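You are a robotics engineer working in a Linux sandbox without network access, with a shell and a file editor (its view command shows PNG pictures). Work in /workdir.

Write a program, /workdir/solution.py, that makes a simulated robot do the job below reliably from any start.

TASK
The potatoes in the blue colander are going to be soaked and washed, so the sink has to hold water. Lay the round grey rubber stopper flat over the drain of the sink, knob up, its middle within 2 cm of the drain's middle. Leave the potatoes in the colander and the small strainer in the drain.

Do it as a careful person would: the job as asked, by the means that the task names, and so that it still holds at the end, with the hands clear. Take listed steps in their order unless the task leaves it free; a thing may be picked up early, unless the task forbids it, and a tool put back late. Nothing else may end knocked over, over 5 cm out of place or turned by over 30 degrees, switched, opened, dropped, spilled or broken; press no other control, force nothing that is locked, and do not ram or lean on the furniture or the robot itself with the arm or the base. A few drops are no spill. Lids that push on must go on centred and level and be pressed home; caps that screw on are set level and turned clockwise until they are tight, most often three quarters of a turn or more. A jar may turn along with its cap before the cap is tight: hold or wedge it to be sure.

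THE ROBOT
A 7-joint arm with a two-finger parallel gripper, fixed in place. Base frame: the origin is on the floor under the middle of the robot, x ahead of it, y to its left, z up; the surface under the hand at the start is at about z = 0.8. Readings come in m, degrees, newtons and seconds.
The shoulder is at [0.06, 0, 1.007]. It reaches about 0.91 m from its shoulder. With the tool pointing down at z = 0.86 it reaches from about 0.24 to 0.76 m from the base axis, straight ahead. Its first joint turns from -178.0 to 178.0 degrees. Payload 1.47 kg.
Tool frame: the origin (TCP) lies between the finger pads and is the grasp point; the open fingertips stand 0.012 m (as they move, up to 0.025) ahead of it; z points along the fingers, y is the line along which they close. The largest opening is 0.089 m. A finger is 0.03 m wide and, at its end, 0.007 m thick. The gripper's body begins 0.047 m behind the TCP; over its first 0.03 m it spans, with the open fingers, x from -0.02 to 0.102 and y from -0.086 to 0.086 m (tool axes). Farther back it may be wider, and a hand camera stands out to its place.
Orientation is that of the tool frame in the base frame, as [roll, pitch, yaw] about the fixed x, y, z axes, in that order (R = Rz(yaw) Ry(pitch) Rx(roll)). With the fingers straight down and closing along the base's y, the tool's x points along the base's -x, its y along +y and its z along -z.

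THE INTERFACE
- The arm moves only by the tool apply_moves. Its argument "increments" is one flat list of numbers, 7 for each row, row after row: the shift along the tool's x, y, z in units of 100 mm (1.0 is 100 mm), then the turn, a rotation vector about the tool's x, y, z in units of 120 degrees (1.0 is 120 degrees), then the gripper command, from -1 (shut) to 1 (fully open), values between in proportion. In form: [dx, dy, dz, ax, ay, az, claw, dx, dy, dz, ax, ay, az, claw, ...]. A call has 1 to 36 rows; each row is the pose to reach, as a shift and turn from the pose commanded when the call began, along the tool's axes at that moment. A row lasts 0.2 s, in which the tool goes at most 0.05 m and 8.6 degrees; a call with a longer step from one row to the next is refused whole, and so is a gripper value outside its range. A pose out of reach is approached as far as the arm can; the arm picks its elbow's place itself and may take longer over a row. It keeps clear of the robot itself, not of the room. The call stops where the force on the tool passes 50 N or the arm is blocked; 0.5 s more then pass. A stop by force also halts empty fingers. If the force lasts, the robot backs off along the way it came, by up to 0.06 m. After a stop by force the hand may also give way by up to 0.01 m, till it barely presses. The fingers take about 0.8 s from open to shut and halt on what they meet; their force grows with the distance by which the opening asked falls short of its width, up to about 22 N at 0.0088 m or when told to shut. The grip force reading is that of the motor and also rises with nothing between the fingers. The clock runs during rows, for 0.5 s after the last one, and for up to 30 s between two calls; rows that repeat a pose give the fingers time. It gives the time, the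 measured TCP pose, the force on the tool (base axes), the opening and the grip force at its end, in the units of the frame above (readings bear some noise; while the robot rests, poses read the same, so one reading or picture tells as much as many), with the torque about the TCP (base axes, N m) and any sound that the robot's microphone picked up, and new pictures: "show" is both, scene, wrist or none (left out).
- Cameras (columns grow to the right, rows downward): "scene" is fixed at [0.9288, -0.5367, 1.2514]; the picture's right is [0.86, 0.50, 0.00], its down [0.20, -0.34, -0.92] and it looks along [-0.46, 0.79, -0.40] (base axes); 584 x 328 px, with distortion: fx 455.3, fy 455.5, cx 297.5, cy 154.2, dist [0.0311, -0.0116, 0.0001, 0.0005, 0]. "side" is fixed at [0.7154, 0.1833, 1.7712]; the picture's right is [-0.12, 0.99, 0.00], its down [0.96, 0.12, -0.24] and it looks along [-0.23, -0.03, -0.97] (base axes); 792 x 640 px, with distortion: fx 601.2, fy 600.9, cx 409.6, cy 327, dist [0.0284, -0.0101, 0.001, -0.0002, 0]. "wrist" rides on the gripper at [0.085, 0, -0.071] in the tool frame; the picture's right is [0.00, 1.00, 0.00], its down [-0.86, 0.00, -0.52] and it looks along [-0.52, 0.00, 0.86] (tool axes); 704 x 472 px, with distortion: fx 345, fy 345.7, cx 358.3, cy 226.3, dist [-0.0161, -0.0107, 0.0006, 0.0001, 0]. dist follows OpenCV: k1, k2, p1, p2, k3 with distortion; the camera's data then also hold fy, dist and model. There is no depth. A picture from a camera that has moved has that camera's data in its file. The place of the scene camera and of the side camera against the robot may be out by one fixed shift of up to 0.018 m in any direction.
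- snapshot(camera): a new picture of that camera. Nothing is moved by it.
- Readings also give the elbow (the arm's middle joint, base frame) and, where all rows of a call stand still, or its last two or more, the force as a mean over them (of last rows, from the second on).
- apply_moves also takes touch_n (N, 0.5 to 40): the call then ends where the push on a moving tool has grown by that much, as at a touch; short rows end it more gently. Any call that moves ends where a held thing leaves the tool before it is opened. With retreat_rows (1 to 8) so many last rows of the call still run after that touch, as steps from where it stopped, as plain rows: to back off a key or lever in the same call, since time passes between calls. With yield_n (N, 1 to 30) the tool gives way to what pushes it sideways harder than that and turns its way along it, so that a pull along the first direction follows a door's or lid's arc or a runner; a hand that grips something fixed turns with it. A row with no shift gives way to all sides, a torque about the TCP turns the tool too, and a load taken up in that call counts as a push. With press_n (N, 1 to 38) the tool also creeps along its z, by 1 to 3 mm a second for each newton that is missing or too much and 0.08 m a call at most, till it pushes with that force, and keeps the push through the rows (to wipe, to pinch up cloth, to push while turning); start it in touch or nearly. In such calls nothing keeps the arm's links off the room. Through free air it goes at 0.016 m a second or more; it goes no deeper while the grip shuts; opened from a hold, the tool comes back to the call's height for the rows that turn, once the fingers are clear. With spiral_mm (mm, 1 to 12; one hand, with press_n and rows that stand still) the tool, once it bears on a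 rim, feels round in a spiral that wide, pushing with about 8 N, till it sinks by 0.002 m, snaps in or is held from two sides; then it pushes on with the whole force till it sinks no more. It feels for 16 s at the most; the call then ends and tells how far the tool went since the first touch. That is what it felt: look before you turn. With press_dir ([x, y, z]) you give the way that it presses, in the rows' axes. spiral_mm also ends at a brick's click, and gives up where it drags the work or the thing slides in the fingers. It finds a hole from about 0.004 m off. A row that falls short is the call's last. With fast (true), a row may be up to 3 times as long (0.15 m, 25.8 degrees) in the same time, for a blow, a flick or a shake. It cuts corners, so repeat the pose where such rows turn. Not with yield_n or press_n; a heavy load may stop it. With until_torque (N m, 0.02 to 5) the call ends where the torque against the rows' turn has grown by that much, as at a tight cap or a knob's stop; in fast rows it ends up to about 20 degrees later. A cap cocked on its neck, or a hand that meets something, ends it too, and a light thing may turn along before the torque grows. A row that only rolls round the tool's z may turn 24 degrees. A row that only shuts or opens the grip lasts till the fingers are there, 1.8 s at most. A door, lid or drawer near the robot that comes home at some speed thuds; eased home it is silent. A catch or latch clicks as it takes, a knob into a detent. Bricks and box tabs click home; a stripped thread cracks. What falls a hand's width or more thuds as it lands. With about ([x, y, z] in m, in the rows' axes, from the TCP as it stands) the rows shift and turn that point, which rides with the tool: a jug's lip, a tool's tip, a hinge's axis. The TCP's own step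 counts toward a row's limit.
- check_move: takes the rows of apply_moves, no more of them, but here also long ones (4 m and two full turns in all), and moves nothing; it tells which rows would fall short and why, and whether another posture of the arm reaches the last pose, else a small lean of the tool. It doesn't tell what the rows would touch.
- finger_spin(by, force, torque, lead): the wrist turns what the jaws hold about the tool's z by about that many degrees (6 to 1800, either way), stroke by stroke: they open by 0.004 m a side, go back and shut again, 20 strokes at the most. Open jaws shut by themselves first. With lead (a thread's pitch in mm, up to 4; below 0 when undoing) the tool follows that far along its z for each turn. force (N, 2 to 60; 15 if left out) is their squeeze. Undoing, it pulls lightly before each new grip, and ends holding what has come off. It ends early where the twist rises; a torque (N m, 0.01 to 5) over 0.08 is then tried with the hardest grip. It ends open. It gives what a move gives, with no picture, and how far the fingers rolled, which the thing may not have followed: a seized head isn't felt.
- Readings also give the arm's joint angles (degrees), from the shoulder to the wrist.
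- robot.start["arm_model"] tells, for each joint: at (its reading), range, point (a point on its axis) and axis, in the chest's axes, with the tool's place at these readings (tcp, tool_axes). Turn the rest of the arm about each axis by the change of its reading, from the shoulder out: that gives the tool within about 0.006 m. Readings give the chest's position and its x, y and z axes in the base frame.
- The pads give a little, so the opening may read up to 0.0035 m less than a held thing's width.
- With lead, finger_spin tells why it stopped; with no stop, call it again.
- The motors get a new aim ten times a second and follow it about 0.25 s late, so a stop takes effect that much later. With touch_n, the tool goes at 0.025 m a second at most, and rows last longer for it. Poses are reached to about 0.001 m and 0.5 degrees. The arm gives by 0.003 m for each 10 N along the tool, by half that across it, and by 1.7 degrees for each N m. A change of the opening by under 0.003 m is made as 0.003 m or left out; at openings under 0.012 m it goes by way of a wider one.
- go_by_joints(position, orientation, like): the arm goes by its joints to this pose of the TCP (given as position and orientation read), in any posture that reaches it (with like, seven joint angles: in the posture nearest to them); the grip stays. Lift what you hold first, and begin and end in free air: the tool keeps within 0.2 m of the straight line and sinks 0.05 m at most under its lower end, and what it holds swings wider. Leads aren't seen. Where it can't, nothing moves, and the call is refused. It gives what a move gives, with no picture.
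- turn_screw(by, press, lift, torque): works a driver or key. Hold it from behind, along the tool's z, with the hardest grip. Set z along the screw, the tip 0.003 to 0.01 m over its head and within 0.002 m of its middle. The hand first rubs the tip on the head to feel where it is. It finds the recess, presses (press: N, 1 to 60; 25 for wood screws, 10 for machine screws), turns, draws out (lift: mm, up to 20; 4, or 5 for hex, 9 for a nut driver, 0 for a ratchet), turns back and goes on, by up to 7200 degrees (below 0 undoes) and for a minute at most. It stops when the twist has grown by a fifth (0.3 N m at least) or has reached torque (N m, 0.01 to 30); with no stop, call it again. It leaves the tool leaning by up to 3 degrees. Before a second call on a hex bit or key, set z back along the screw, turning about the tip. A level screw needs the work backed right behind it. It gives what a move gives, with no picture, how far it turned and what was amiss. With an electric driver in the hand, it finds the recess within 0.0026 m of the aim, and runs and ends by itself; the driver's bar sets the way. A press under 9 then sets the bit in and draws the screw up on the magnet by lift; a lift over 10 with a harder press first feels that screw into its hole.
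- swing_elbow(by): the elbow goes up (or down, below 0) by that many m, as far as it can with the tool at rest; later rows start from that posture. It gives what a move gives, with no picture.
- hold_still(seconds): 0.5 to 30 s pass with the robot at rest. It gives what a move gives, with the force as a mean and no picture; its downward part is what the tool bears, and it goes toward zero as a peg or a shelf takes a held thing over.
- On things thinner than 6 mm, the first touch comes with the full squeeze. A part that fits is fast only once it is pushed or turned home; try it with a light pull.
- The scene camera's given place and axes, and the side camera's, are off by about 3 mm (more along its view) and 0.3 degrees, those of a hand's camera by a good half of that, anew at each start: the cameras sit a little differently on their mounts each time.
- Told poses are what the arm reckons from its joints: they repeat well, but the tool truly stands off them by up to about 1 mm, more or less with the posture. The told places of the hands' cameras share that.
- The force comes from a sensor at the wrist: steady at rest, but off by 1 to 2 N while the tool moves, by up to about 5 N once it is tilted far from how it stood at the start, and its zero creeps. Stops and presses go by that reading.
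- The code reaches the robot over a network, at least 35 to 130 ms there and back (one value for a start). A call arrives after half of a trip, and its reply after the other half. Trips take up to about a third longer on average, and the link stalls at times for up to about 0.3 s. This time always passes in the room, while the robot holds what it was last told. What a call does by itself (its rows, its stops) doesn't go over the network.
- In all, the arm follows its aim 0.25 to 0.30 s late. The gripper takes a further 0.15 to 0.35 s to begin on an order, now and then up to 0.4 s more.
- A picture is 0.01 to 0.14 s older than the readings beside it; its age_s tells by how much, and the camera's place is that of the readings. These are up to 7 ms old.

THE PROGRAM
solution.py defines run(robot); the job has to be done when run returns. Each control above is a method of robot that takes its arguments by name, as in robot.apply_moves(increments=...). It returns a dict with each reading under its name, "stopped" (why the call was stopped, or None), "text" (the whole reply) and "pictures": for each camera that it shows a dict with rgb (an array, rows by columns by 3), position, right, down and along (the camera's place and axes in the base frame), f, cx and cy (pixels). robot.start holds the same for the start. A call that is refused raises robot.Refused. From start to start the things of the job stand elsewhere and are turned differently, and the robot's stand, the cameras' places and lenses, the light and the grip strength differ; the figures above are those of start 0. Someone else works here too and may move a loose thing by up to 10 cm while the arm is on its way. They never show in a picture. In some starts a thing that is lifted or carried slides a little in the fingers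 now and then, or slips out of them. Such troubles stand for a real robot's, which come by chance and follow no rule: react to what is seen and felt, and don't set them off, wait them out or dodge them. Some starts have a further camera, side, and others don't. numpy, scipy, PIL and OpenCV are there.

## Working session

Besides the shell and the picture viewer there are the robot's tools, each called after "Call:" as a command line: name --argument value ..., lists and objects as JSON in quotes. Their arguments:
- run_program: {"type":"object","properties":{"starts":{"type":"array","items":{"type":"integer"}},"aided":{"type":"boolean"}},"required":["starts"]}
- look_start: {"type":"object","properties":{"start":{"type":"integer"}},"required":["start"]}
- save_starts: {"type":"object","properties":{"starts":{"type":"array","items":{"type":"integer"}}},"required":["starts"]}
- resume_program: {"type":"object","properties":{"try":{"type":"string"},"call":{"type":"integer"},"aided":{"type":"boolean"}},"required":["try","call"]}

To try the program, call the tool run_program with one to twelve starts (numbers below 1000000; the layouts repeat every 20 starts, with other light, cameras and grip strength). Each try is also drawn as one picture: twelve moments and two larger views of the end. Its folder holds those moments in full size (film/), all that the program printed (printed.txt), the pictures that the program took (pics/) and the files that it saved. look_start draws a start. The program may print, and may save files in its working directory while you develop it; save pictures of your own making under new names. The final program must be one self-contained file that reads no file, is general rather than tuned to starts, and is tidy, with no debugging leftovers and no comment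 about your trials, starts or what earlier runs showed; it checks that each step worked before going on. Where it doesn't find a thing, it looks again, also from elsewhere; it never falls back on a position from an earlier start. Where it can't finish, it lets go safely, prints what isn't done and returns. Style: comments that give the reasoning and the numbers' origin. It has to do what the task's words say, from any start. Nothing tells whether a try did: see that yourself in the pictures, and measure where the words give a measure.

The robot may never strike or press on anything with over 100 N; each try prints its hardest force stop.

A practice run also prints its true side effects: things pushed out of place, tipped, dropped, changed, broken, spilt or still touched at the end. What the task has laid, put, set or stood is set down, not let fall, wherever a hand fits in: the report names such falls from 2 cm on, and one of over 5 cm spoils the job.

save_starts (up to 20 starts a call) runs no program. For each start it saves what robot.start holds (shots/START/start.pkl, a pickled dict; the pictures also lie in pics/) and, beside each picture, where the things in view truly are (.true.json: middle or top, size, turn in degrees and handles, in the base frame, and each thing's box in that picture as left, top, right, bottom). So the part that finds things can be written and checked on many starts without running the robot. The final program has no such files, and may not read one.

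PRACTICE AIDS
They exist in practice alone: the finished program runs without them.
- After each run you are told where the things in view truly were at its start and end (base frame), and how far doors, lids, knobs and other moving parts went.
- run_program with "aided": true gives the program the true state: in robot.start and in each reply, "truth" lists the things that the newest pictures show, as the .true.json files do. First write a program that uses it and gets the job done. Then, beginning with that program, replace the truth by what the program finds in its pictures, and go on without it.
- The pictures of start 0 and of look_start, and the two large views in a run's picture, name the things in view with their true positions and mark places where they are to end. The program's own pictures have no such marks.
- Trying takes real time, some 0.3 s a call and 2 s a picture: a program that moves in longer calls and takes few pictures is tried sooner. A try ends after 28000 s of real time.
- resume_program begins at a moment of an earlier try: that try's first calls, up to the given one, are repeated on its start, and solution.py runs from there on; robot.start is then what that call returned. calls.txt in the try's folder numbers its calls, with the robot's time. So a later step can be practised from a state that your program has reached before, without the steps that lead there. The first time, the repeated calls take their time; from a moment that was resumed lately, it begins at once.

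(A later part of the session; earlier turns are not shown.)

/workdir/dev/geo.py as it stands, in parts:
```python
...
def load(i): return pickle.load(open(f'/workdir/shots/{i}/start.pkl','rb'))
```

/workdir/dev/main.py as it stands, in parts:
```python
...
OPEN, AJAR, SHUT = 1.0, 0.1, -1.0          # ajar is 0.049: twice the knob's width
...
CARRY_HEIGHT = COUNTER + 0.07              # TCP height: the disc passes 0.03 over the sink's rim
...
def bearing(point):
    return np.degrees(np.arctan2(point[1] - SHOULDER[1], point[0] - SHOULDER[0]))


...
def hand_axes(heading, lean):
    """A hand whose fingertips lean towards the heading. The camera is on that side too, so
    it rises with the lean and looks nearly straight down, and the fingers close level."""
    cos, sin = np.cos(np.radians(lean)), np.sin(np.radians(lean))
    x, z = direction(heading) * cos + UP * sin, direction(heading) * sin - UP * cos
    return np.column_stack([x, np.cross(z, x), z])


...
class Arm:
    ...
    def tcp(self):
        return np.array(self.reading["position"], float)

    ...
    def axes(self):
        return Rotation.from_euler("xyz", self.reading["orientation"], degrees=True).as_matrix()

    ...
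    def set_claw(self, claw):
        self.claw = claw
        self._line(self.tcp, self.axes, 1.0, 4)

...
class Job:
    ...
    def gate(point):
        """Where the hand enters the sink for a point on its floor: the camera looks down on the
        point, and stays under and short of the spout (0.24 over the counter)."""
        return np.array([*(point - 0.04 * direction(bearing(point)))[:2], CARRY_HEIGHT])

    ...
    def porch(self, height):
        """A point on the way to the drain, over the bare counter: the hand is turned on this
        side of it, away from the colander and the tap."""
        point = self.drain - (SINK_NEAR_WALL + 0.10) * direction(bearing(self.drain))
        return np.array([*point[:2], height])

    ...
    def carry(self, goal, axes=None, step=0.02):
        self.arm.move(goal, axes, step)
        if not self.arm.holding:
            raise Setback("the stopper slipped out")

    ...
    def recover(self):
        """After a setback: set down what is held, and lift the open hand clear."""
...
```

Call:
run_program --starts '[1100,1101,1102,1103,1104,1105,1106,1107,1108,1109,1110,1111]'

```text
start 1100: the program ran to its end; ended at 54 s after 28 calls; force stops 0; side effects: none; picture: runs/010_start1100/film.png
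truly, at the start (base frame, m): sink stopper middle [0.397, 0.403, 0.813], turned 93.0 degrees; sink top [0.811, 0.214, 0.65], turned -90.0 degrees; bottle cap middle [0.671, 0.649, 0.954], turned -20.0 degrees; bottle cap middle [0.616, 0.691, 0.917], turned -30.0 degrees
truly, at the end (base frame, m): sink stopper middle [0.804, 0.227, 0.663], turned 60.0 degrees; sink top [0.811, 0.214, 0.65], turned -90.0 degrees; tap lever middle [0.915, 0.377, 0.852], turned to 0.0 degrees (shut 0.0, open 28.0); mixer ring middle [0.924, 0.391, 0.843], turned to 12.0 degrees (shut 60.0, open -30.0); strainer bail middle [0.825, 0.227, 0.638], turned to -0.0 degrees (shut 0.0, open 180.0); chilli stalk middle [0.789, 0.321, 0.651], turned -128.0 degrees; carrot scrap middle [0.804, 0.227, 0.622], turned -163.0 degrees; onion scrap middle [0.807, 0.209, 0.622], turned -167.0 degrees; potato peel middle [0.799, 0.245, 0.622], turned -163.0 degrees; potato peel middle [0.79, 0.215, 0.619], turned 125.0 degrees; leek scrap middle [0.803, 0.229, 0.619], turned 128.0 degrees; onion scrap middle [0.789, 0.235, 0.616], turned 59.0 degrees; garlic scrap middle [0.804, 0.227, 0.616], turned 62.0 degrees; onion scrap middle [0.819, 0.238, 0.619], turned 122.0 degrees; potato peel middle [0.819, 0.217, 0.616], turned 57.0 degrees; potato peel middle [0.788, 0.353, 0.651], turned -40.0 degrees
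truly, parts that move: tap spout turns from -35 (shut) to 35 (open) degrees: 0 at the start, 0 to 0 on the way, 0 at the end; tap lever turns from 0 (shut) to 28 (open) degrees: 0 at the start, 0 to 0 on the way, 0 at the end; mixer ring turns from 60 (shut) to -30 (open) degrees: 12 at the start, 12 to 12 on the way, 12 at the end; strainer bail turns from 0 (shut) to 180 (open) degrees: -0 at the start, -0 to -0 on the way, -0 at the end; turntable tray turns from 0 (shut) to 360 (open) degrees: -0 at the start, -0 to -0 on the way, -0 at the end; top left unit drawer slides from 0 (shut) to 273 (open) mm: 0 at the start, 0 to 0 on the way, 0 at the end; left sink cupboard door turns from 0 (shut) to 108 (open) degrees: 0 at the start, 0 to 0 on the way, 0 at the end
The stopper lies on the drain, 0 mm off its middle.

start 1101: the program ran to its end; ended at 55 s after 28 calls; force stops 0; side effects: none; picture: runs/010_start1101/film.png
truly, at the start (base frame, m): sink stopper middle [0.444, 0.214, 0.813], turned 87.0 degrees; sink top [0.811, 0.164, 0.65], turned -90.0 degrees; potato middle [0.611, -0.187, 0.831], turned -90.0 degrees; potato middle [0.584, -0.27, 0.827], turned -90.0 degrees; blue colander middle [0.651, -0.246, 0.86], turned -90.0 degrees; potato middle [0.702, -0.186, 0.826], turned -89.0 degrees; potato middle [0.655, -0.322, 0.83], turned -90.0 degrees; potato middle [0.722, -0.273, 0.832], turned -90.0 degrees
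truly, at the end (base frame, m): sink stopper middle [0.804, 0.176, 0.663], turned -179.0 degrees; sink top [0.811, 0.164, 0.65], turned -90.0 degrees; tap lever middle [0.915, 0.327, 0.852], turned to 0.0 degrees (shut 0.0, open 28.0); mixer ring middle [0.924, 0.341, 0.843], turned to 12.0 degrees (shut 60.0, open -30.0); strainer bail middle [0.825, 0.177, 0.638], turned to -0.0 degrees (shut 0.0, open 180.0); chilli stalk middle [0.789, 0.271, 0.651], turned -128.0 degrees; carrot scrap middle [0.804, 0.177, 0.622], turned -163.0 degrees; onion scrap middle [0.807, 0.159, 0.622], turned -167.0 degrees; potato peel middle [0.799, 0.195, 0.622], turned -163.0 degrees; potato peel middle [0.79, 0.165, 0.619], turned 125.0 degrees; leek scrap middle [0.803, 0.179, 0.619], turned 128.0 degrees; onion scrap middle [0.789, 0.185, 0.616], turned 59.0 degrees; garlic scrap middle [0.804, 0.177, 0.616], turned 62.0 degrees; onion scrap middle [0.819, 0.188, 0.619], turned 122.0 degrees; potato peel middle [0.788, 0.303, 0.651], turned -40.0 degrees; potato peel middle [0.819, 0.167, 0.616], turned 57.0 degrees
truly, parts that move: tap spout turns from -35 (shut) to 35 (open) degrees: 0 at the start, 0 to 0 on the way, 0 at the end; tap lever turns from 0 (shut) to 28 (open) degrees: 0 at the start, 0 to 0 on the way, 0 at the end; mixer ring turns from 60 (shut) to -30 (open) degrees: 12 at the start, 12 to 12 on the way, 12 at the end; strainer bail turns from 0 (shut) to 180 (open) degrees: -0 at the start, -0 to -0 on the way, -0 at the end
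The stopper lies on the drain, 1 mm off its middle.

start 1102: the program ran to its end; ended at 56 s after 28 calls; force stops 0; side effects: none; picture: runs/010_start1102/film.png
truly, at the start (base frame, m): sink stopper middle [0.303, 0.112, 0.813], turned 86.0 degrees; sink top [0.811, 0.164, 0.65], turned -90.0 degrees; potato middle [0.611, -0.187, 0.831], turned -90.0 degrees; potato middle [0.702, -0.186, 0.826], turned -89.0 degrees; blue colander middle [0.651, -0.246, 0.86], turned -90.0 degrees; potato middle [0.584, -0.27, 0.827], turned -90.0 degrees
truly, at the end (base frame, m): sink stopper middle [0.807, 0.174, 0.663], turned -176.0 degrees; sink top [0.811, 0.164, 0.65], turned -90.0 degrees; tap lever middle [0.915, 0.327, 0.852], turned to 0.0 degrees (shut 0.0, open 28.0); mixer ring middle [0.924, 0.341, 0.843], turned to 12.0 degrees (shut 60.0, open -30.0); strainer bail middle [0.825, 0.177, 0.638], turned to -0.0 degrees (shut 0.0, open 180.0); chilli stalk middle [0.789, 0.271, 0.651], turned -128.0 degrees; carrot scrap middle [0.804, 0.176, 0.622], turned -163.0 degrees; onion scrap middle [0.807, 0.159, 0.622], turned -167.0 degrees; potato peel middle [0.799, 0.195, 0.622], turned -163.0 degrees; potato peel middle [0.79, 0.165, 0.619], turned 125.0 degrees; leek scrap middle [0.803, 0.178, 0.619], turned 128.0 degrees; onion scrap middle [0.789, 0.185, 0.616], turned 59.0 degrees; garlic scrap middle [0.804, 0.176, 0.616], turned 62.0 degrees; onion scrap middle [0.819, 0.188, 0.619], turned 122.0 degrees; potato peel middle [0.819, 0.167, 0.616], turned 57.0 degrees; onion scrap middle [0.802, 0.161, 0.613], turned -12.0 degrees
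truly, parts that move: tap spout turns from -35 (shut) to 35 (open) degrees: 0 at the start, 0 to 0 on the way, 0 at the end; tap lever turns from 0 (shut) to 28 (open) degrees: 0 at the start, 0 to 0 on the way, 0 at the end; mixer ring turns from 60 (shut) to -30 (open) degrees: 12 at the start, 12 to 12 on the way, 12 at the end; strainer bail turns from 0 (shut) to 180 (open) degrees: -0 at the start, -0 to -0 on the way, -0 at the end
The stopper lies on the drain, 2 mm off its middle.

start 1103: the program ran to its end; ended at 57 s after 28 calls; force stops 0; side effects: none; picture: runs/010_start1103/film.png
truly, at the start (base frame, m): sink stopper middle [0.342, 0.1, 0.813], turned -90.0 degrees; sink top [0.811, 0.164, 0.65], turned -90.0 degrees
truly, at the end (base frame, m): sink stopper middle [0.804, 0.175, 0.663], turned 14.0 degrees; sink top [0.811, 0.164, 0.65], turned -90.0 degrees; tap lever middle [0.915, 0.327, 0.852], turned to 0.0 degrees (shut 0.0, open 28.0); mixer ring middle [0.924, 0.341, 0.843], turned to 12.0 degrees (shut 60.0, open -30.0); strainer bail middle [0.825, 0.177, 0.638], turned to -0.0 degrees (shut 0.0, open 180.0); chilli stalk middle [0.789, 0.271, 0.651], turned -128.0 degrees; carrot scrap middle [0.804, 0.176, 0.622], turned -163.0 degrees; potato peel middle [0.799, 0.195, 0.622], turned -163.0 degrees; onion scrap middle [0.807, 0.159, 0.622], turned -167.0 degrees; potato peel middle [0.79, 0.165, 0.619], turned 125.0 degrees; leek scrap middle [0.803, 0.178, 0.619], turned 128.0 degrees; onion scrap middle [0.789, 0.185, 0.616], turned 59.0 degrees; garlic scrap middle [0.804, 0.176, 0.616], turned 62.0 degrees; onion scrap middle [0.819, 0.188, 0.619], turned 122.0 degrees; potato peel middle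 [0.788, 0.303, 0.651], turned -40.0 degrees; potato peel middle [0.819, 0.167, 0.616], turned 57.0 degrees
truly, parts that move: tap spout turns from -35 (shut) to 35 (open) degrees: 0 at the start, 0 to 0 on the way, 0 at the end; tap lever turns from 0 (shut) to 28 (open) degrees: 0 at the start, 0 to 0 on the way, 0 at the end; mixer ring turns from 60 (shut) to -30 (open) degrees: 12 at the start, 12 to 12 on the way, 12 at the end; strainer bail turns from 0 (shut) to 180 (open) degrees: -0 at the start, -0 to -0 on the way, -0 at the end
The stopper lies on the drain, 2 mm off its middle.

start 1104: the program ran to its end; ended at 91 s after 46 calls; force stops 0; side effects: none; picture: runs/010_start1104/film.png
truly, at the start (base frame, m): sink stopper middle [0.339, 0.048, 0.813], turned 3.0 degrees; sink top [0.811, 0.114, 0.65], turned -90.0 degrees; potato middle [0.611, -0.237, 0.831], turned -90.0 degrees; blue colander middle [0.651, -0.296, 0.86], turned -90.0 degrees; potato middle [0.584, -0.32, 0.827], turned -90.0 degrees; potato middle [0.702, -0.236, 0.826], turned -89.0 degrees
truly, at the end (base frame, m): sink stopper middle [0.804, 0.129, 0.663], turned -155.0 degrees; sink top [0.811, 0.114, 0.65], turned -90.0 degrees; strainer bail middle [0.825, 0.127, 0.638], turned to -0.0 degrees (shut 0.0, open 180.0); chilli stalk middle [0.789, 0.221, 0.651], turned -128.0 degrees; potato peel middle [0.788, 0.253, 0.651], turned -40.0 degrees; drain strainer middle [0.804, 0.127, 0.619], turned -90.0 degrees; herb scrap middle [0.747, 0.289, 0.651], turned -80.0 degrees; tap spout middle [0.926, 0.292, 1.039], turned to 0.0 degrees (shut -35.0, open 35.0); scouring sponge middle [1.04, 0.045, 0.815]; dish soap jug middle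 [1.072, 0.202, 0.928], turned -87.0 degrees; glass oil jug middle [1.051, -0.091, 0.884], turned -78.0 degrees; potato middle [0.702, -0.236, 0.826], turned -89.0 degrees; jug top middle [1.029, -0.096, 0.942], turned -78.0 degrees; left oil jug flap middle [1.059, -0.09, 0.999], turned to -0.0 degrees (shut 0.0, open 70.0); potato middle [0.611, -0.237, 0.831], turned -90.0 degrees; glass oil jug middle [1.053, -0.186, 0.884], turned -78.0 degrees
truly, parts that move: tap spout turns from -35 (shut) to 35 (open) degrees: 0 at the start, 0 to 0 on the way, 0 at the end; strainer bail turns from 0 (shut) to 180 (open) degrees: -0 at the start, -0 to -0 on the way, -0 at the end; left sink cupboard door turns from 0 (shut) to 108 (open) degrees: 0 at the start, 0 to 0 on the way, 0 at the end; left oil jug flap turns from 0 (shut) to 70 (open) degrees: -0 at the start, -0 to -0 on the way, -0 at the end
Setback: a move was stopped: stopped in row 16: the held thing left the tool; the commanded pose is now the measured one
The stopper lies on the drain, 3 mm off its middle.

start 1105: the program ran to its end; ended at 53 s after 28 calls; force stops 0; side effects: none; picture: runs/010_start1105/film.png
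truly, at the start (base frame, m): sink stopper middle [0.395, 0.274, 0.813], turned -92.0 degrees; sink top [0.811, 0.114, 0.65], turned -90.0 degrees; potato middle [0.611, -0.237, 0.831], turned -90.0 degrees; potato middle [0.584, -0.32, 0.827], turned -90.0 degrees; blue colander middle [0.651, -0.296, 0.86], turned -90.0 degrees; potato middle [0.702, -0.236, 0.826], turned -89.0 degrees; potato middle [0.654, -0.372, 0.83], turned -90.0 degrees; potato middle [0.722, -0.323, 0.832], turned -90.0 degrees
truly, at the end (base frame, m): sink stopper middle [0.803, 0.127, 0.663], turned -11.0 degrees; sink top [0.811, 0.114, 0.65], turned -90.0 degrees; tap lever middle [0.915, 0.277, 0.852], turned to 0.0 degrees (shut 0.0, open 28.0); mixer ring middle [0.924, 0.291, 0.843], turned to 12.0 degrees (shut 60.0, open -30.0); strainer bail middle [0.825, 0.127, 0.638], turned to -0.0 degrees (shut 0.0, open 180.0); chilli stalk middle [0.789, 0.221, 0.651], turned -128.0 degrees; carrot scrap middle [0.804, 0.126, 0.622], turned -163.0 degrees; potato peel middle [0.799, 0.145, 0.622], turned -163.0 degrees; onion scrap middle [0.807, 0.109, 0.622], turned -167.0 degrees; potato peel middle [0.79, 0.115, 0.619], turned 125.0 degrees; leek scrap middle [0.803, 0.128, 0.619], turned 128.0 degrees; onion scrap middle [0.789, 0.135, 0.616], turned 59.0 degrees; potato peel middle [0.788, 0.253, 0.651], turned -40.0 degrees; garlic scrap middle [0.804, 0.126, 0.616], turned 62.0 degrees; onion scrap middle [0.819, 0.138, 0.619], turned 122.0 degrees; potato peel middle [0.819, 0.117, 0.616], turned 57.0 degrees
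truly, parts that move: tap spout turns from -35 (shut) to 35 (open) degrees: 0 at the start, 0 to 0 on the way, 0 at the end; tap lever turns from 0 (shut) to 28 (open) degrees: 0 at the start, 0 to 0 on the way, 0 at the end; mixer ring turns from 60 (shut) to -30 (open) degrees: 12 at the start, 12 to 12 on the way, 12 at the end; strainer bail turns from 0 (shut) to 180 (open) degrees: -0 at the start, -0 to -0 on the way, -0 at the end; left sink cupboard door turns from 0 (shut) to 108 (open) degrees: 0 at the start, 0 to 0 on the way, 0 at the end
The stopper lies on the drain, 2 mm off its middle.

start 1106: the program ran to its end; ended at 83 s after 44 calls; force stops 0; side effects: none; picture: runs/010_start1106/film.png
truly, at the start (base frame, m): sink stopper middle [0.377, 0.144, 0.813], turned 91.0 degrees; sink top [0.811, 0.164, 0.65], turned -90.0 degrees
truly, at the end (base frame, m): sink stopper middle [0.806, 0.18, 0.663], turned -90.0 degrees; sink top [0.811, 0.164, 0.65], turned -90.0 degrees; tap lever middle [0.915, 0.327, 0.852], turned to 0.0 degrees (shut 0.0, open 28.0); mixer ring middle [0.924, 0.341, 0.843], turned to 12.0 degrees (shut 60.0, open -30.0); strainer bail middle [0.825, 0.177, 0.638], turned to -0.0 degrees (shut 0.0, open 180.0); chilli stalk middle [0.789, 0.271, 0.651], turned -128.0 degrees; carrot scrap middle [0.804, 0.176, 0.622], turned -163.0 degrees; potato peel middle [0.799, 0.195, 0.622], turned -163.0 degrees; onion scrap middle [0.807, 0.159, 0.622], turned -167.0 degrees; potato peel middle [0.79, 0.165, 0.619], turned 125.0 degrees; leek scrap middle [0.803, 0.178, 0.619], turned 128.0 degrees; onion scrap middle [0.789, 0.185, 0.616], turned 59.0 degrees; garlic scrap middle [0.804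, 0.176, 0.616], turned 62.0 degrees; potato peel middle [0.788, 0.303, 0.651], turned -40.0 degrees; onion scrap middle [0.819, 0.188, 0.619], turned 122.0 degrees; potato peel middle [0.819, 0.167, 0.616], turned 57.0 degrees
truly, parts that move: tap spout turns from -35 (shut) to 35 (open) degrees: 0 at the start, 0 to 0 on the way, 0 at the end; tap lever turns from 0 (shut) to 28 (open) degrees: 0 at the start, 0 to 0 on the way, 0 at the end; mixer ring turns from 60 (shut) to -30 (open) degrees: 12 at the start, 12 to 12 on the way, 12 at the end; strainer bail turns from 0 (shut) to 180 (open) degrees: -0 at the start, -0 to -0 on the way, -0 at the end
Setback: a move was stopped: stopped in row 14: the held thing left the tool; the commanded pose is now the measured one
The stopper lies on the drain, 4 mm off its middle.

start 1107: the program ran to its end; ended at 84 s after 45 calls; force stops 0; side effects: none; picture: runs/010_start1107/film.png
truly, at the start (base frame, m): sink stopper middle [0.34, 0.086, 0.813], turned 90.0 degrees; sink top [0.811, 0.164, 0.65], turned -90.0 degrees; potato middle [0.611, -0.187, 0.831], turned -90.0 degrees; potato middle [0.584, -0.27, 0.827], turned -90.0 degrees; blue colander middle [0.651, -0.246, 0.86], turned -90.0 degrees; potato middle [0.702, -0.186, 0.826], turned -89.0 degrees; potato middle [0.654, -0.322, 0.83], turned -90.0 degrees; potato middle [0.722, -0.273, 0.832], turned -90.0 degrees
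truly, at the end (base frame, m): sink stopper middle [0.806, 0.179, 0.663], turned -165.0 degrees; sink top [0.811, 0.164, 0.65], turned -90.0 degrees; tap lever middle [0.915, 0.327, 0.852], turned to 0.0 degrees (shut 0.0, open 28.0); mixer ring middle [0.924, 0.341, 0.843], turned to 12.0 degrees (shut 60.0, open -30.0); strainer bail middle [0.825, 0.177, 0.638], turned to -0.0 degrees (shut 0.0, open 180.0); chilli stalk middle [0.789, 0.271, 0.651], turned -128.0 degrees; carrot scrap middle [0.804, 0.176, 0.622], turned -163.0 degrees; potato peel middle [0.799, 0.195, 0.622], turned -163.0 degrees; onion scrap middle [0.807, 0.159, 0.622], turned -167.0 degrees; potato peel middle [0.79, 0.165, 0.619], turned 125.0 degrees; leek scrap middle [0.803, 0.178, 0.619], turned 128.0 degrees; onion scrap middle [0.789, 0.185, 0.616], turned 59.0 degrees; garlic scrap middle [0.804, 0.176, 0.616], turned 62.0 degrees; onion scrap middle [0.819, 0.188, 0.619], turned 122.0 degrees; potato peel middle [0.788, 0.303, 0.651], turned -40.0 degrees; potato peel middle [0.819, 0.167, 0.616], turned 57.0 degrees
truly, parts that move: tap spout turns from -35 (shut) to 35 (open) degrees: 0 at the start, 0 to 0 on the way, 0 at the end; tap lever turns from 0 (shut) to 28 (open) degrees: 0 at the start, 0 to 0 on the way, 0 at the end; mixer ring turns from 60 (shut) to -30 (open) degrees: 12 at the start, 12 to 12 on the way, 12 at the end; strainer bail turns from 0 (shut) to 180 (open) degrees: -0 at the start, -0 to -0 on the way, -0 at the end; right sink cupboard door turns from 0 (shut) to 108 (open) degrees: 0 at the start, 0 to 0 on the way, 0 at the end
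Setback: the stopper hung askew
The stopper lies on the drain, 2 mm off its middle.

start 1108: the program ran to its end; ended at 56 s after 30 calls; force stops 0; side effects: none; picture: runs/010_start1108/film.png
truly, at the start (base frame, m): sink stopper middle [0.46, 0.253, 0.813], turned 180.0 degrees; sink top [0.811, 0.264, 0.65], turned -90.0 degrees; potato middle [0.584, -0.17, 0.827], turned -90.0 degrees; potato middle [0.611, -0.087, 0.831], turned -90.0 degrees; blue colander middle [0.651, -0.146, 0.86], turned -90.0 degrees; potato middle [0.654, -0.222, 0.83], turned -90.0 degrees; potato middle [0.702, -0.086, 0.826], turned -89.0 degrees; potato middle [0.722, -0.173, 0.832], turned -90.0 degrees; nail brush middle [0.53, -0.42, 0.817], turned -75.0 degrees
truly, at the end (base frame, m): sink stopper middle [0.803, 0.278, 0.663], turned 167.0 degrees; sink top [0.811, 0.264, 0.65], turned -90.0 degrees; tap lever middle [0.915, 0.427, 0.852], turned to 0.0 degrees (shut 0.0, open 28.0); strainer bail middle [0.825, 0.277, 0.638], turned to -0.0 degrees (shut 0.0, open 180.0); mixer ring middle [0.924, 0.441, 0.843], turned to 12.0 degrees (shut 60.0, open -30.0); chilli stalk middle [0.789, 0.371, 0.651], turned -128.0 degrees; carrot scrap middle [0.804, 0.276, 0.622], turned -163.0 degrees; onion scrap middle [0.807, 0.259, 0.622], turned -167.0 degrees; potato peel middle [0.79, 0.265, 0.619], turned 125.0 degrees; potato peel middle [0.799, 0.295, 0.622], turned -163.0 degrees; leek scrap middle [0.803, 0.278, 0.619], turned 128.0 degrees; onion scrap middle [0.789, 0.285, 0.616], turned 59.0 degrees; garlic scrap middle [0.804, 0.276, 0.616], turned 62.0 degrees; onion scrap middle [0.819, 0.288, 0.619], turned 122.0 degrees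; potato peel middle [0.819, 0.267, 0.616], turned 57.0 degrees; leek scrap middle [0.806, 0.277, 0.613], turned -9.0 degrees
truly, parts that move: tap spout turns from -35 (shut) to 35 (open) degrees: 0 at the start, 0 to 0 on the way, 0 at the end; left oil jug flap turns from 0 (shut) to 70 (open) degrees: -0 at the start, -0 to -0 on the way, -0 at the end; tap lever turns from 0 (shut) to 28 (open) degrees: 0 at the start, 0 to 0 on the way, 0 at the end; mixer ring turns from 60 (shut) to -30 (open) degrees: 12 at the start, 12 to 12 on the way, 12 at the end; strainer bail turns from 0 (shut) to 180 (open) degrees: -0 at the start, -0 to -0 on the way, -0 at the end
The stopper lies on the drain, 2 mm off its middle.

start 1109: the program ran to its end; ended at 54 s after 28 calls; force stops 0; side effects: none; picture: runs/010_start1109/film.png
truly, at the start (base frame, m): sink stopper middle [0.372, 0.29, 0.813], turned 91.0 degrees; sink top [0.811, 0.164, 0.65], turned -90.0 degrees
truly, at the end (base frame, m): sink stopper middle [0.803, 0.176, 0.663], turned 173.0 degrees; sink top [0.811, 0.164, 0.65], turned -90.0 degrees; tap lever middle [0.915, 0.327, 0.852], turned to 0.0 degrees (shut 0.0, open 28.0); mixer ring middle [0.924, 0.341, 0.843], turned to 12.0 degrees (shut 60.0, open -30.0); strainer bail middle [0.825, 0.177, 0.638], turned to -0.0 degrees (shut 0.0, open 180.0); chilli stalk middle [0.789, 0.271, 0.651], turned -128.0 degrees; carrot scrap middle [0.804, 0.176, 0.622], turned -163.0 degrees; potato peel middle [0.799, 0.195, 0.622], turned -163.0 degrees; onion scrap middle [0.807, 0.159, 0.622], turned -167.0 degrees; potato peel middle [0.79, 0.165, 0.619], turned 125.0 degrees; leek scrap middle [0.803, 0.178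, 0.619], turned 128.0 degrees; onion scrap middle [0.789, 0.185, 0.616], turned 59.0 degrees; garlic scrap middle [0.804, 0.176, 0.616], turned 62.0 degrees; onion scrap middle [0.819, 0.188, 0.619], turned 122.0 degrees; potato peel middle [0.788, 0.303, 0.651], turned -40.0 degrees; potato peel middle [0.819, 0.167, 0.616], turned 57.0 degrees
truly, parts that move: tap spout turns from -35 (shut) to 35 (open) degrees: 0 at the start, 0 to 0 on the way, 0 at the end; tap lever turns from 0 (shut) to 28 (open) degrees: 0 at the start, 0 to 0 on the way, 0 at the end; mixer ring turns from 60 (shut) to -30 (open) degrees: 12 at the start, 12 to 12 on the way, 12 at the end; strainer bail turns from 0 (shut) to 180 (open) degrees: -0 at the start, -0 to -0 on the way, -0 at the end; left sink cupboard door turns from 0 (shut) to 108 (open) degrees: 0 at the start, 0 to 0 on the way, 0 at the end
The stopper lies on the drain, 1 mm off its middle.

start 1110: the program ran to its end; ended at 63 s after 30 calls; force stops 0; side effects: none; picture: runs/010_start1110/film.png
truly, at the start (base frame, m): sink stopper middle [0.425, 0.191, 0.813], turned -88.0 degrees; sink top [0.811, 0.114, 0.65], turned -90.0 degrees; potato middle [0.611, -0.237, 0.831], turned -90.0 degrees; blue colander middle [0.651, -0.296, 0.86], turned -90.0 degrees; potato middle [0.702, -0.236, 0.826], turned -89.0 degrees; potato middle [0.584, -0.32, 0.827], turned -90.0 degrees; potato middle [0.722, -0.323, 0.832], turned -90.0 degrees; potato middle [0.654, -0.372, 0.83], turned -90.0 degrees
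truly, at the end (base frame, m): sink stopper middle [0.801, 0.126, 0.663], turned 7.0 degrees; sink top [0.811, 0.114, 0.65], turned -90.0 degrees; tap lever middle [0.915, 0.277, 0.852], turned to 0.0 degrees (shut 0.0, open 28.0); mixer ring middle [0.924, 0.291, 0.843], turned to 12.0 degrees (shut 60.0, open -30.0); strainer bail middle [0.825, 0.127, 0.638], turned to -0.0 degrees (shut 0.0, open 180.0); chilli stalk middle [0.789, 0.221, 0.651], turned -128.0 degrees; carrot scrap middle [0.804, 0.126, 0.622], turned -163.0 degrees; potato peel middle [0.799, 0.145, 0.622], turned -163.0 degrees; onion scrap middle [0.807, 0.109, 0.622], turned -167.0 degrees; potato peel middle [0.79, 0.115, 0.619], turned 125.0 degrees; leek scrap middle [0.803, 0.128, 0.619], turned 128.0 degrees; onion scrap middle [0.789, 0.135, 0.616], turned 59.0 degrees; potato peel middle [0.788, 0.253, 0.651], turned -40.0 degrees; garlic scrap middle [0.804, 0.126, 0.616], turned 62.0 degrees; onion scrap middle [0.819, 0.138, 0.619], turned 122.0 degrees; potato peel middle [0.819, 0.117, 0.616], turned 57.0 degrees
truly, parts that move: tap spout turns from -35 (shut) to 35 (open) degrees: 0 at the start, 0 to 0 on the way, 0 at the end; tap lever turns from 0 (shut) to 28 (open) degrees: 0 at the start, 0 to 0 on the way, 0 at the end; mixer ring turns from 60 (shut) to -30 (open) degrees: 12 at the start, 12 to 12 on the way, 12 at the end; strainer bail turns from 0 (shut) to 180 (open) degrees: -0 at the start, -0 to -0 on the way, -0 at the end
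The stopper lies on the drain, 1 mm off its middle.

start 1111: the program ran to its end; ended at 54 s after 28 calls; force stops 0; side effects: none; picture: runs/010_start1111/film.png
truly, at the start (base frame, m): sink stopper middle [0.331, 0.274, 0.813], turned 88.0 degrees; sink top [0.811, 0.164, 0.65], turned -90.0 degrees
truly, at the end (base frame, m): sink stopper middle [0.804, 0.179, 0.663], turned 163.0 degrees; sink top [0.811, 0.164, 0.65], turned -90.0 degrees; tap lever middle [0.915, 0.327, 0.852], turned to 0.0 degrees (shut 0.0, open 28.0); mixer ring middle [0.924, 0.341, 0.843], turned to 12.0 degrees (shut 60.0, open -30.0); strainer bail middle [0.825, 0.177, 0.638], turned to -0.0 degrees (shut 0.0, open 180.0); chilli stalk middle [0.789, 0.271, 0.651], turned -128.0 degrees; carrot scrap middle [0.804, 0.176, 0.622], turned -163.0 degrees; potato peel middle [0.799, 0.195, 0.622], turned -163.0 degrees; onion scrap middle [0.807, 0.159, 0.622], turned -167.0 degrees; potato peel middle [0.79, 0.165, 0.619], turned 125.0 degrees; leek scrap middle [0.803, 0.178, 0.619], turned 128.0 degrees; onion scrap middle [0.789, 0.185, 0.616], turned 59.0 degrees; garlic scrap middle [0.804, 0.176, 0.616], turned 62.0 degrees; onion scrap middle [0.819, 0.188, 0.619], turned 122.0 degrees; potato peel middle [0.788, 0.303, 0.651], turned -40.0 degrees; potato peel middle [0.819, 0.167, 0.616], turned 57.0 degrees
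truly, parts that move: tap spout turns from -35 (shut) to 35 (open) degrees: 0 at the start, 0 to 0 on the way, 0 at the end; tap lever turns from 0 (shut) to 28 (open) degrees: 0 at the start, 0 to 0 on the way, 0 at the end; mixer ring turns from 60 (shut) to -30 (open) degrees: 12 at the start, 12 to 12 on the way, 12 at the end; strainer bail turns from 0 (shut) to 180 (open) degrees: -0 at the start, -0 to -0 on the way, -0 at the end
The stopper lies on the drain, 1 mm off its middle.
```

View /workdir/runs/010_start1107/film.png

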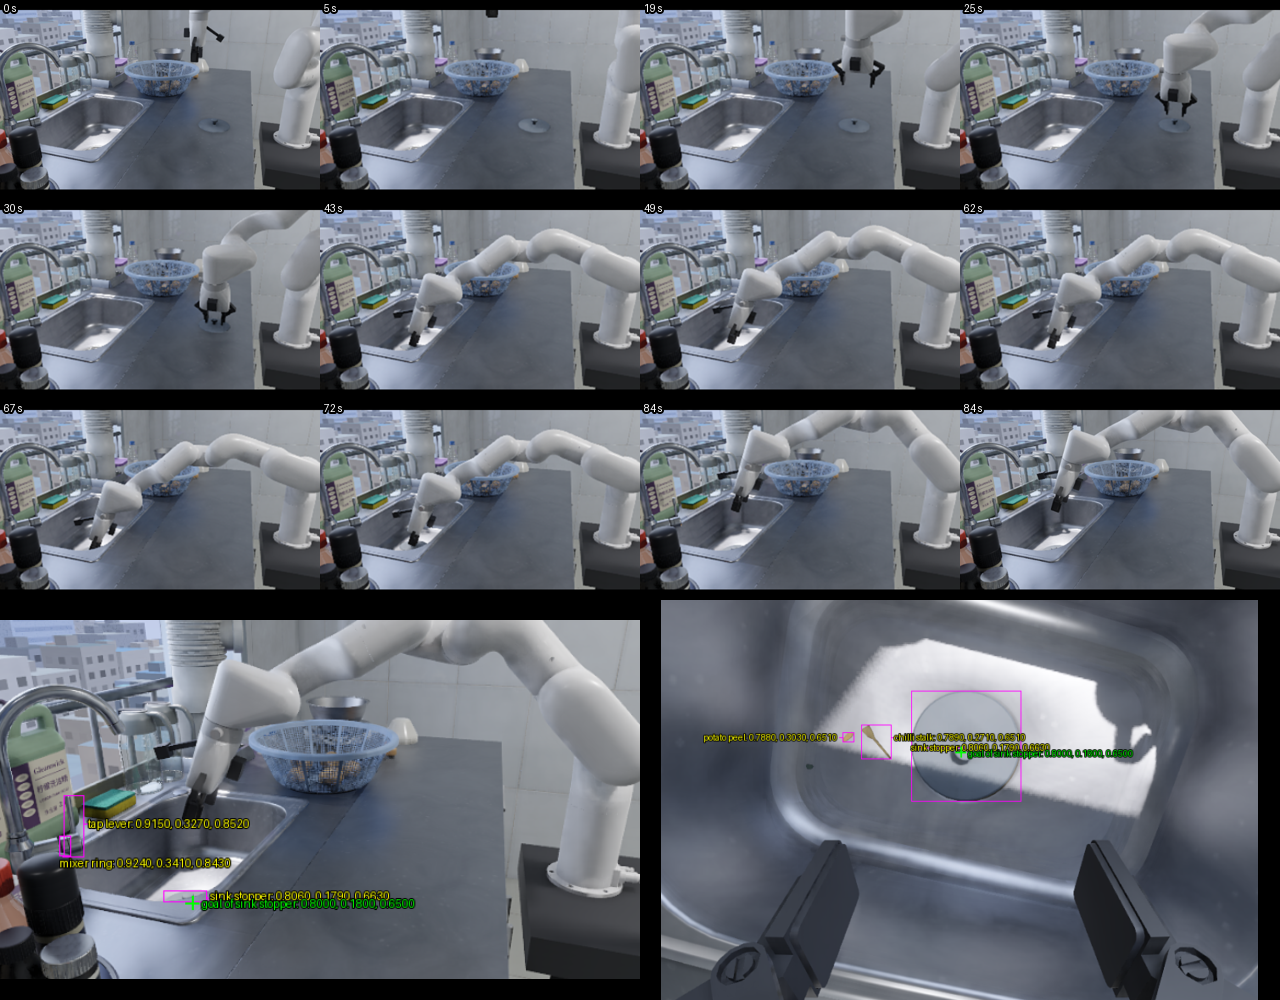

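```bash
cd /workdir; sed -n 17,27p runs/010_start1107/calls.txt | tr '\n' ';'; echo; for s in 1104 1106; do python3 - <<E
import json,glob
for f in sorted(glob.glob('runs/010_start$s/pics/*wrist.json'))[6:10]:
    print($s,f[-14:-11],[round(v,3) for v in json.load(open(f))['position']],end='; ')
print()
E
done
```

```text
17 29.7 s snapshot;18 32.2 s apply_moves;19 33.8 s apply_moves;20 37.8 s apply_moves;21 40.7 s apply_moves;22 43.1 s apply_moves;23 45.5 s apply_moves;24 47.5 s apply_moves;25 48.9 s apply_moves;26 50.7 s apply_moves;27 53.1 s apply_moves;
1104 019 [0.266, 0.053, 0.967]; 1104 024 [0.265, 0.056, 0.93]; 1104 035 [0.608, 0.095, 1.055]; 1104 038 [0.495, 0.039, 1.066]; 
1106 022 [0.384, 0.093, 0.931]; 1106 032 [0.593, 0.125, 1.056]; 1106 034 [0.494, 0.075, 1.066]; 1106 037 [0.496, 0.08, 0.966]; 
```

```bash
cd /workdir; (cat dev/main.py; cat <<'E'

def run(robot):
    job=Job(robot);arm=job.arm;job.drain=np.array([0.805,0.178,0.649]);arm.claw=AJAR;ims=[]
    def tell(n):
        x=robot.snapshot(camera='wrist');t=x['truth'];t=t['things'] if isinstance(t,dict) else t
        ims.append(x['pictures']['wrist']['rgb'][...,::-1])
        print(n,arm.reading['finger_gap'],[(np.round(arm.axes.T@(np.array(a['centre'])-arm.tcp),3).tolist(),a['tilt']) for a in t if a['name']=='sink stopper'])
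    tell('ajar');axes=hand_axes(bearing(job.drain), np.degrees(np.arcsin(arm.axes[2, 0])))
    arm.set_claw(SHUT);tell('shut')
    job.carry(np.array([*arm.tcp[:2],CARRY_HEIGHT]),step=0.01);tell('lift')
    job.carry(job.porch(CARRY_HEIGHT),axes);tell('porch')
    job.carry(job.gate(job.drain),axes);tell('gate')
    job.carry(np.array([0.803,0.178,0.72]),axes);tell('low')
    cv2.imwrite('held.png',cv2.resize(np.vstack([np.hstack(ims[:3]),np.hstack(ims[3:])]),None,fx=0.7,fy=0.7))
    job.recover()
E
) > solution.py
```

```text
(no output)
```

Call:
resume_program --try "010_start1107" --call 17 --aided true

```text
start 1107: the program ran to its end; ended at 55 s after 16 calls; force stops 0; side effects: none; picture: runs/011_start1107/film.png
truly, at the start (base frame, m): sink stopper middle [0.34, 0.086, 0.813], turned 90.0 degrees; sink top [0.811, 0.164, 0.65], turned -90.0 degrees; potato middle [0.611, -0.187, 0.831], turned -90.0 degrees; potato middle [0.584, -0.27, 0.827], turned -90.0 degrees; blue colander middle [0.651, -0.246, 0.86], turned -90.0 degrees; potato middle [0.702, -0.186, 0.826], turned -89.0 degrees; potato middle [0.654, -0.322, 0.83], turned -90.0 degrees; potato middle [0.722, -0.273, 0.832], turned -90.0 degrees
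truly, at the end (base frame, m): sink stopper middle [0.805, 0.189, 0.663], turned -165.0 degrees; sink top [0.811, 0.164, 0.65], turned -90.0 degrees; tap lever middle [0.915, 0.327, 0.852], turned to 0.0 degrees (shut 0.0, open 28.0); mixer ring middle [0.924, 0.341, 0.843], turned to 12.0 degrees (shut 60.0, open -30.0); strainer bail middle [0.825, 0.177, 0.638], turned to -0.0 degrees (shut 0.0, open 180.0); chilli stalk middle [0.789, 0.271, 0.651], turned -128.0 degrees; carrot scrap middle [0.804, 0.176, 0.622], turned -163.0 degrees; potato peel middle [0.799, 0.195, 0.622], turned -163.0 degrees; onion scrap middle [0.807, 0.159, 0.622], turned -167.0 degrees; potato peel middle [0.79, 0.165, 0.619], turned 125.0 degrees; leek scrap middle [0.803, 0.178, 0.619], turned 128.0 degrees; onion scrap middle [0.789, 0.185, 0.616], turned 59.0 degrees; garlic scrap middle [0.804, 0.176, 0.616], turned 62.0 degrees; onion scrap middle [0.819, 0.188, 0.619], turned 122.0 degrees; potato peel middle [0.788, 0.303, 0.651], turned -40.0 degrees; potato peel middle [0.819, 0.167, 0.616], turned 57.0 degrees
truly, parts that move: tap spout turns from -35 (shut) to 35 (open) degrees: 0 at the start, 0 to 0 on the way, 0 at the end; tap lever turns from 0 (shut) to 28 (open) degrees: 0 at the start, 0 to 0 on the way, 0 at the end; mixer ring turns from 60 (shut) to -30 (open) degrees: 12 at the start, 12 to 12 on the way, 12 at the end; strainer bail turns from 0 (shut) to 180 (open) degrees: -0 at the start, -0 to -0 on the way, -0 at the end; right sink cupboard door turns from 0 (shut) to 108 (open) degrees: 0 at the start, 0 to 0 on the way, 0 at the end
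ajar 0.049 [([-0.005, -0.001, 0.021], 0)]
shut 0.0166 [([-0.004, 0.0, 0.021], 0)]
lift 0.0166 [([-0.004, -0.0, 0.021], 0)]
porch 0.0158 [([-0.005, -0.001, 0.022], 3)]
gate 0.0158 [([-0.004, -0.002, 0.022], 8)]
low 0.0158 [([-0.004, -0.003, 0.022], 8)]
```

```bash
cd /workdir; cp dev/main.py solution.py; ls runs/011_start1107
```

```text
calls.txt
film
film.png
held.png
pics
printed.txt
solution.py
```

View /workdir/runs/011_start1107/held.png

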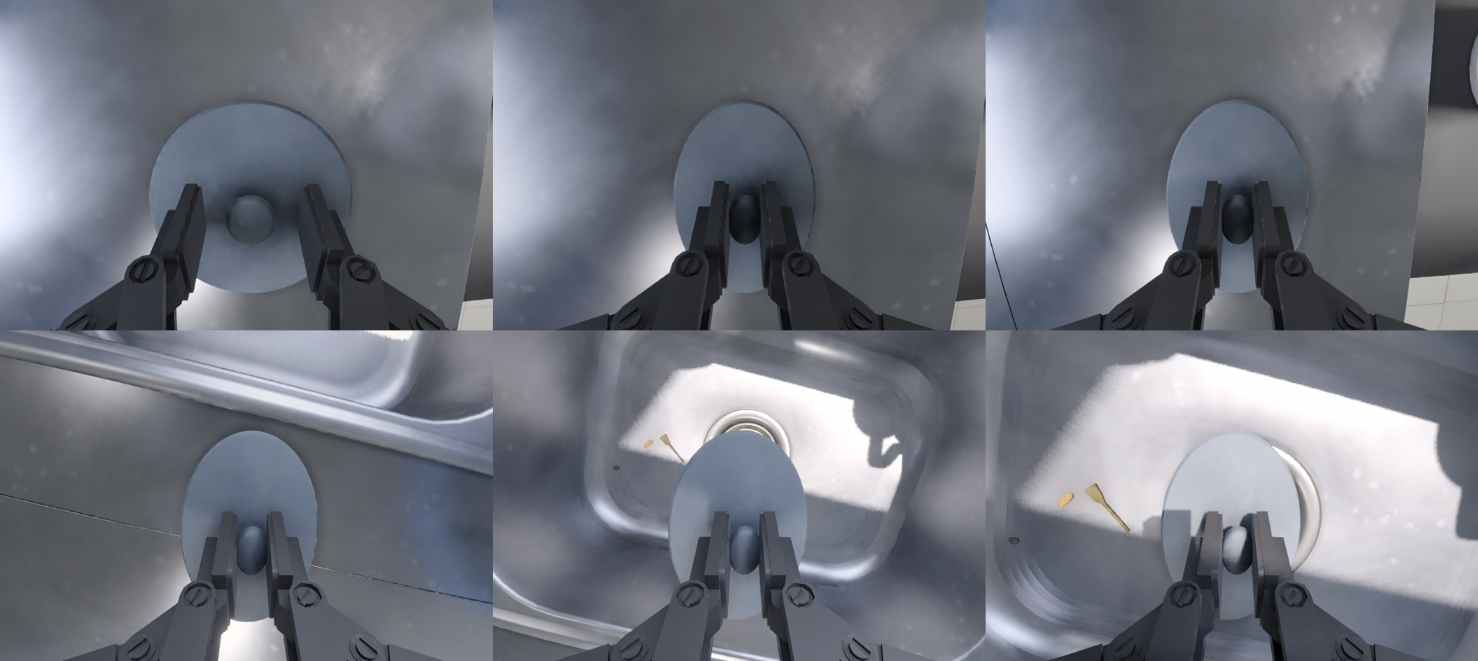

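```bash
cd /workdir; cmp solution.py runs/010_start1100/solution.py && echo same
```

```text
same
```

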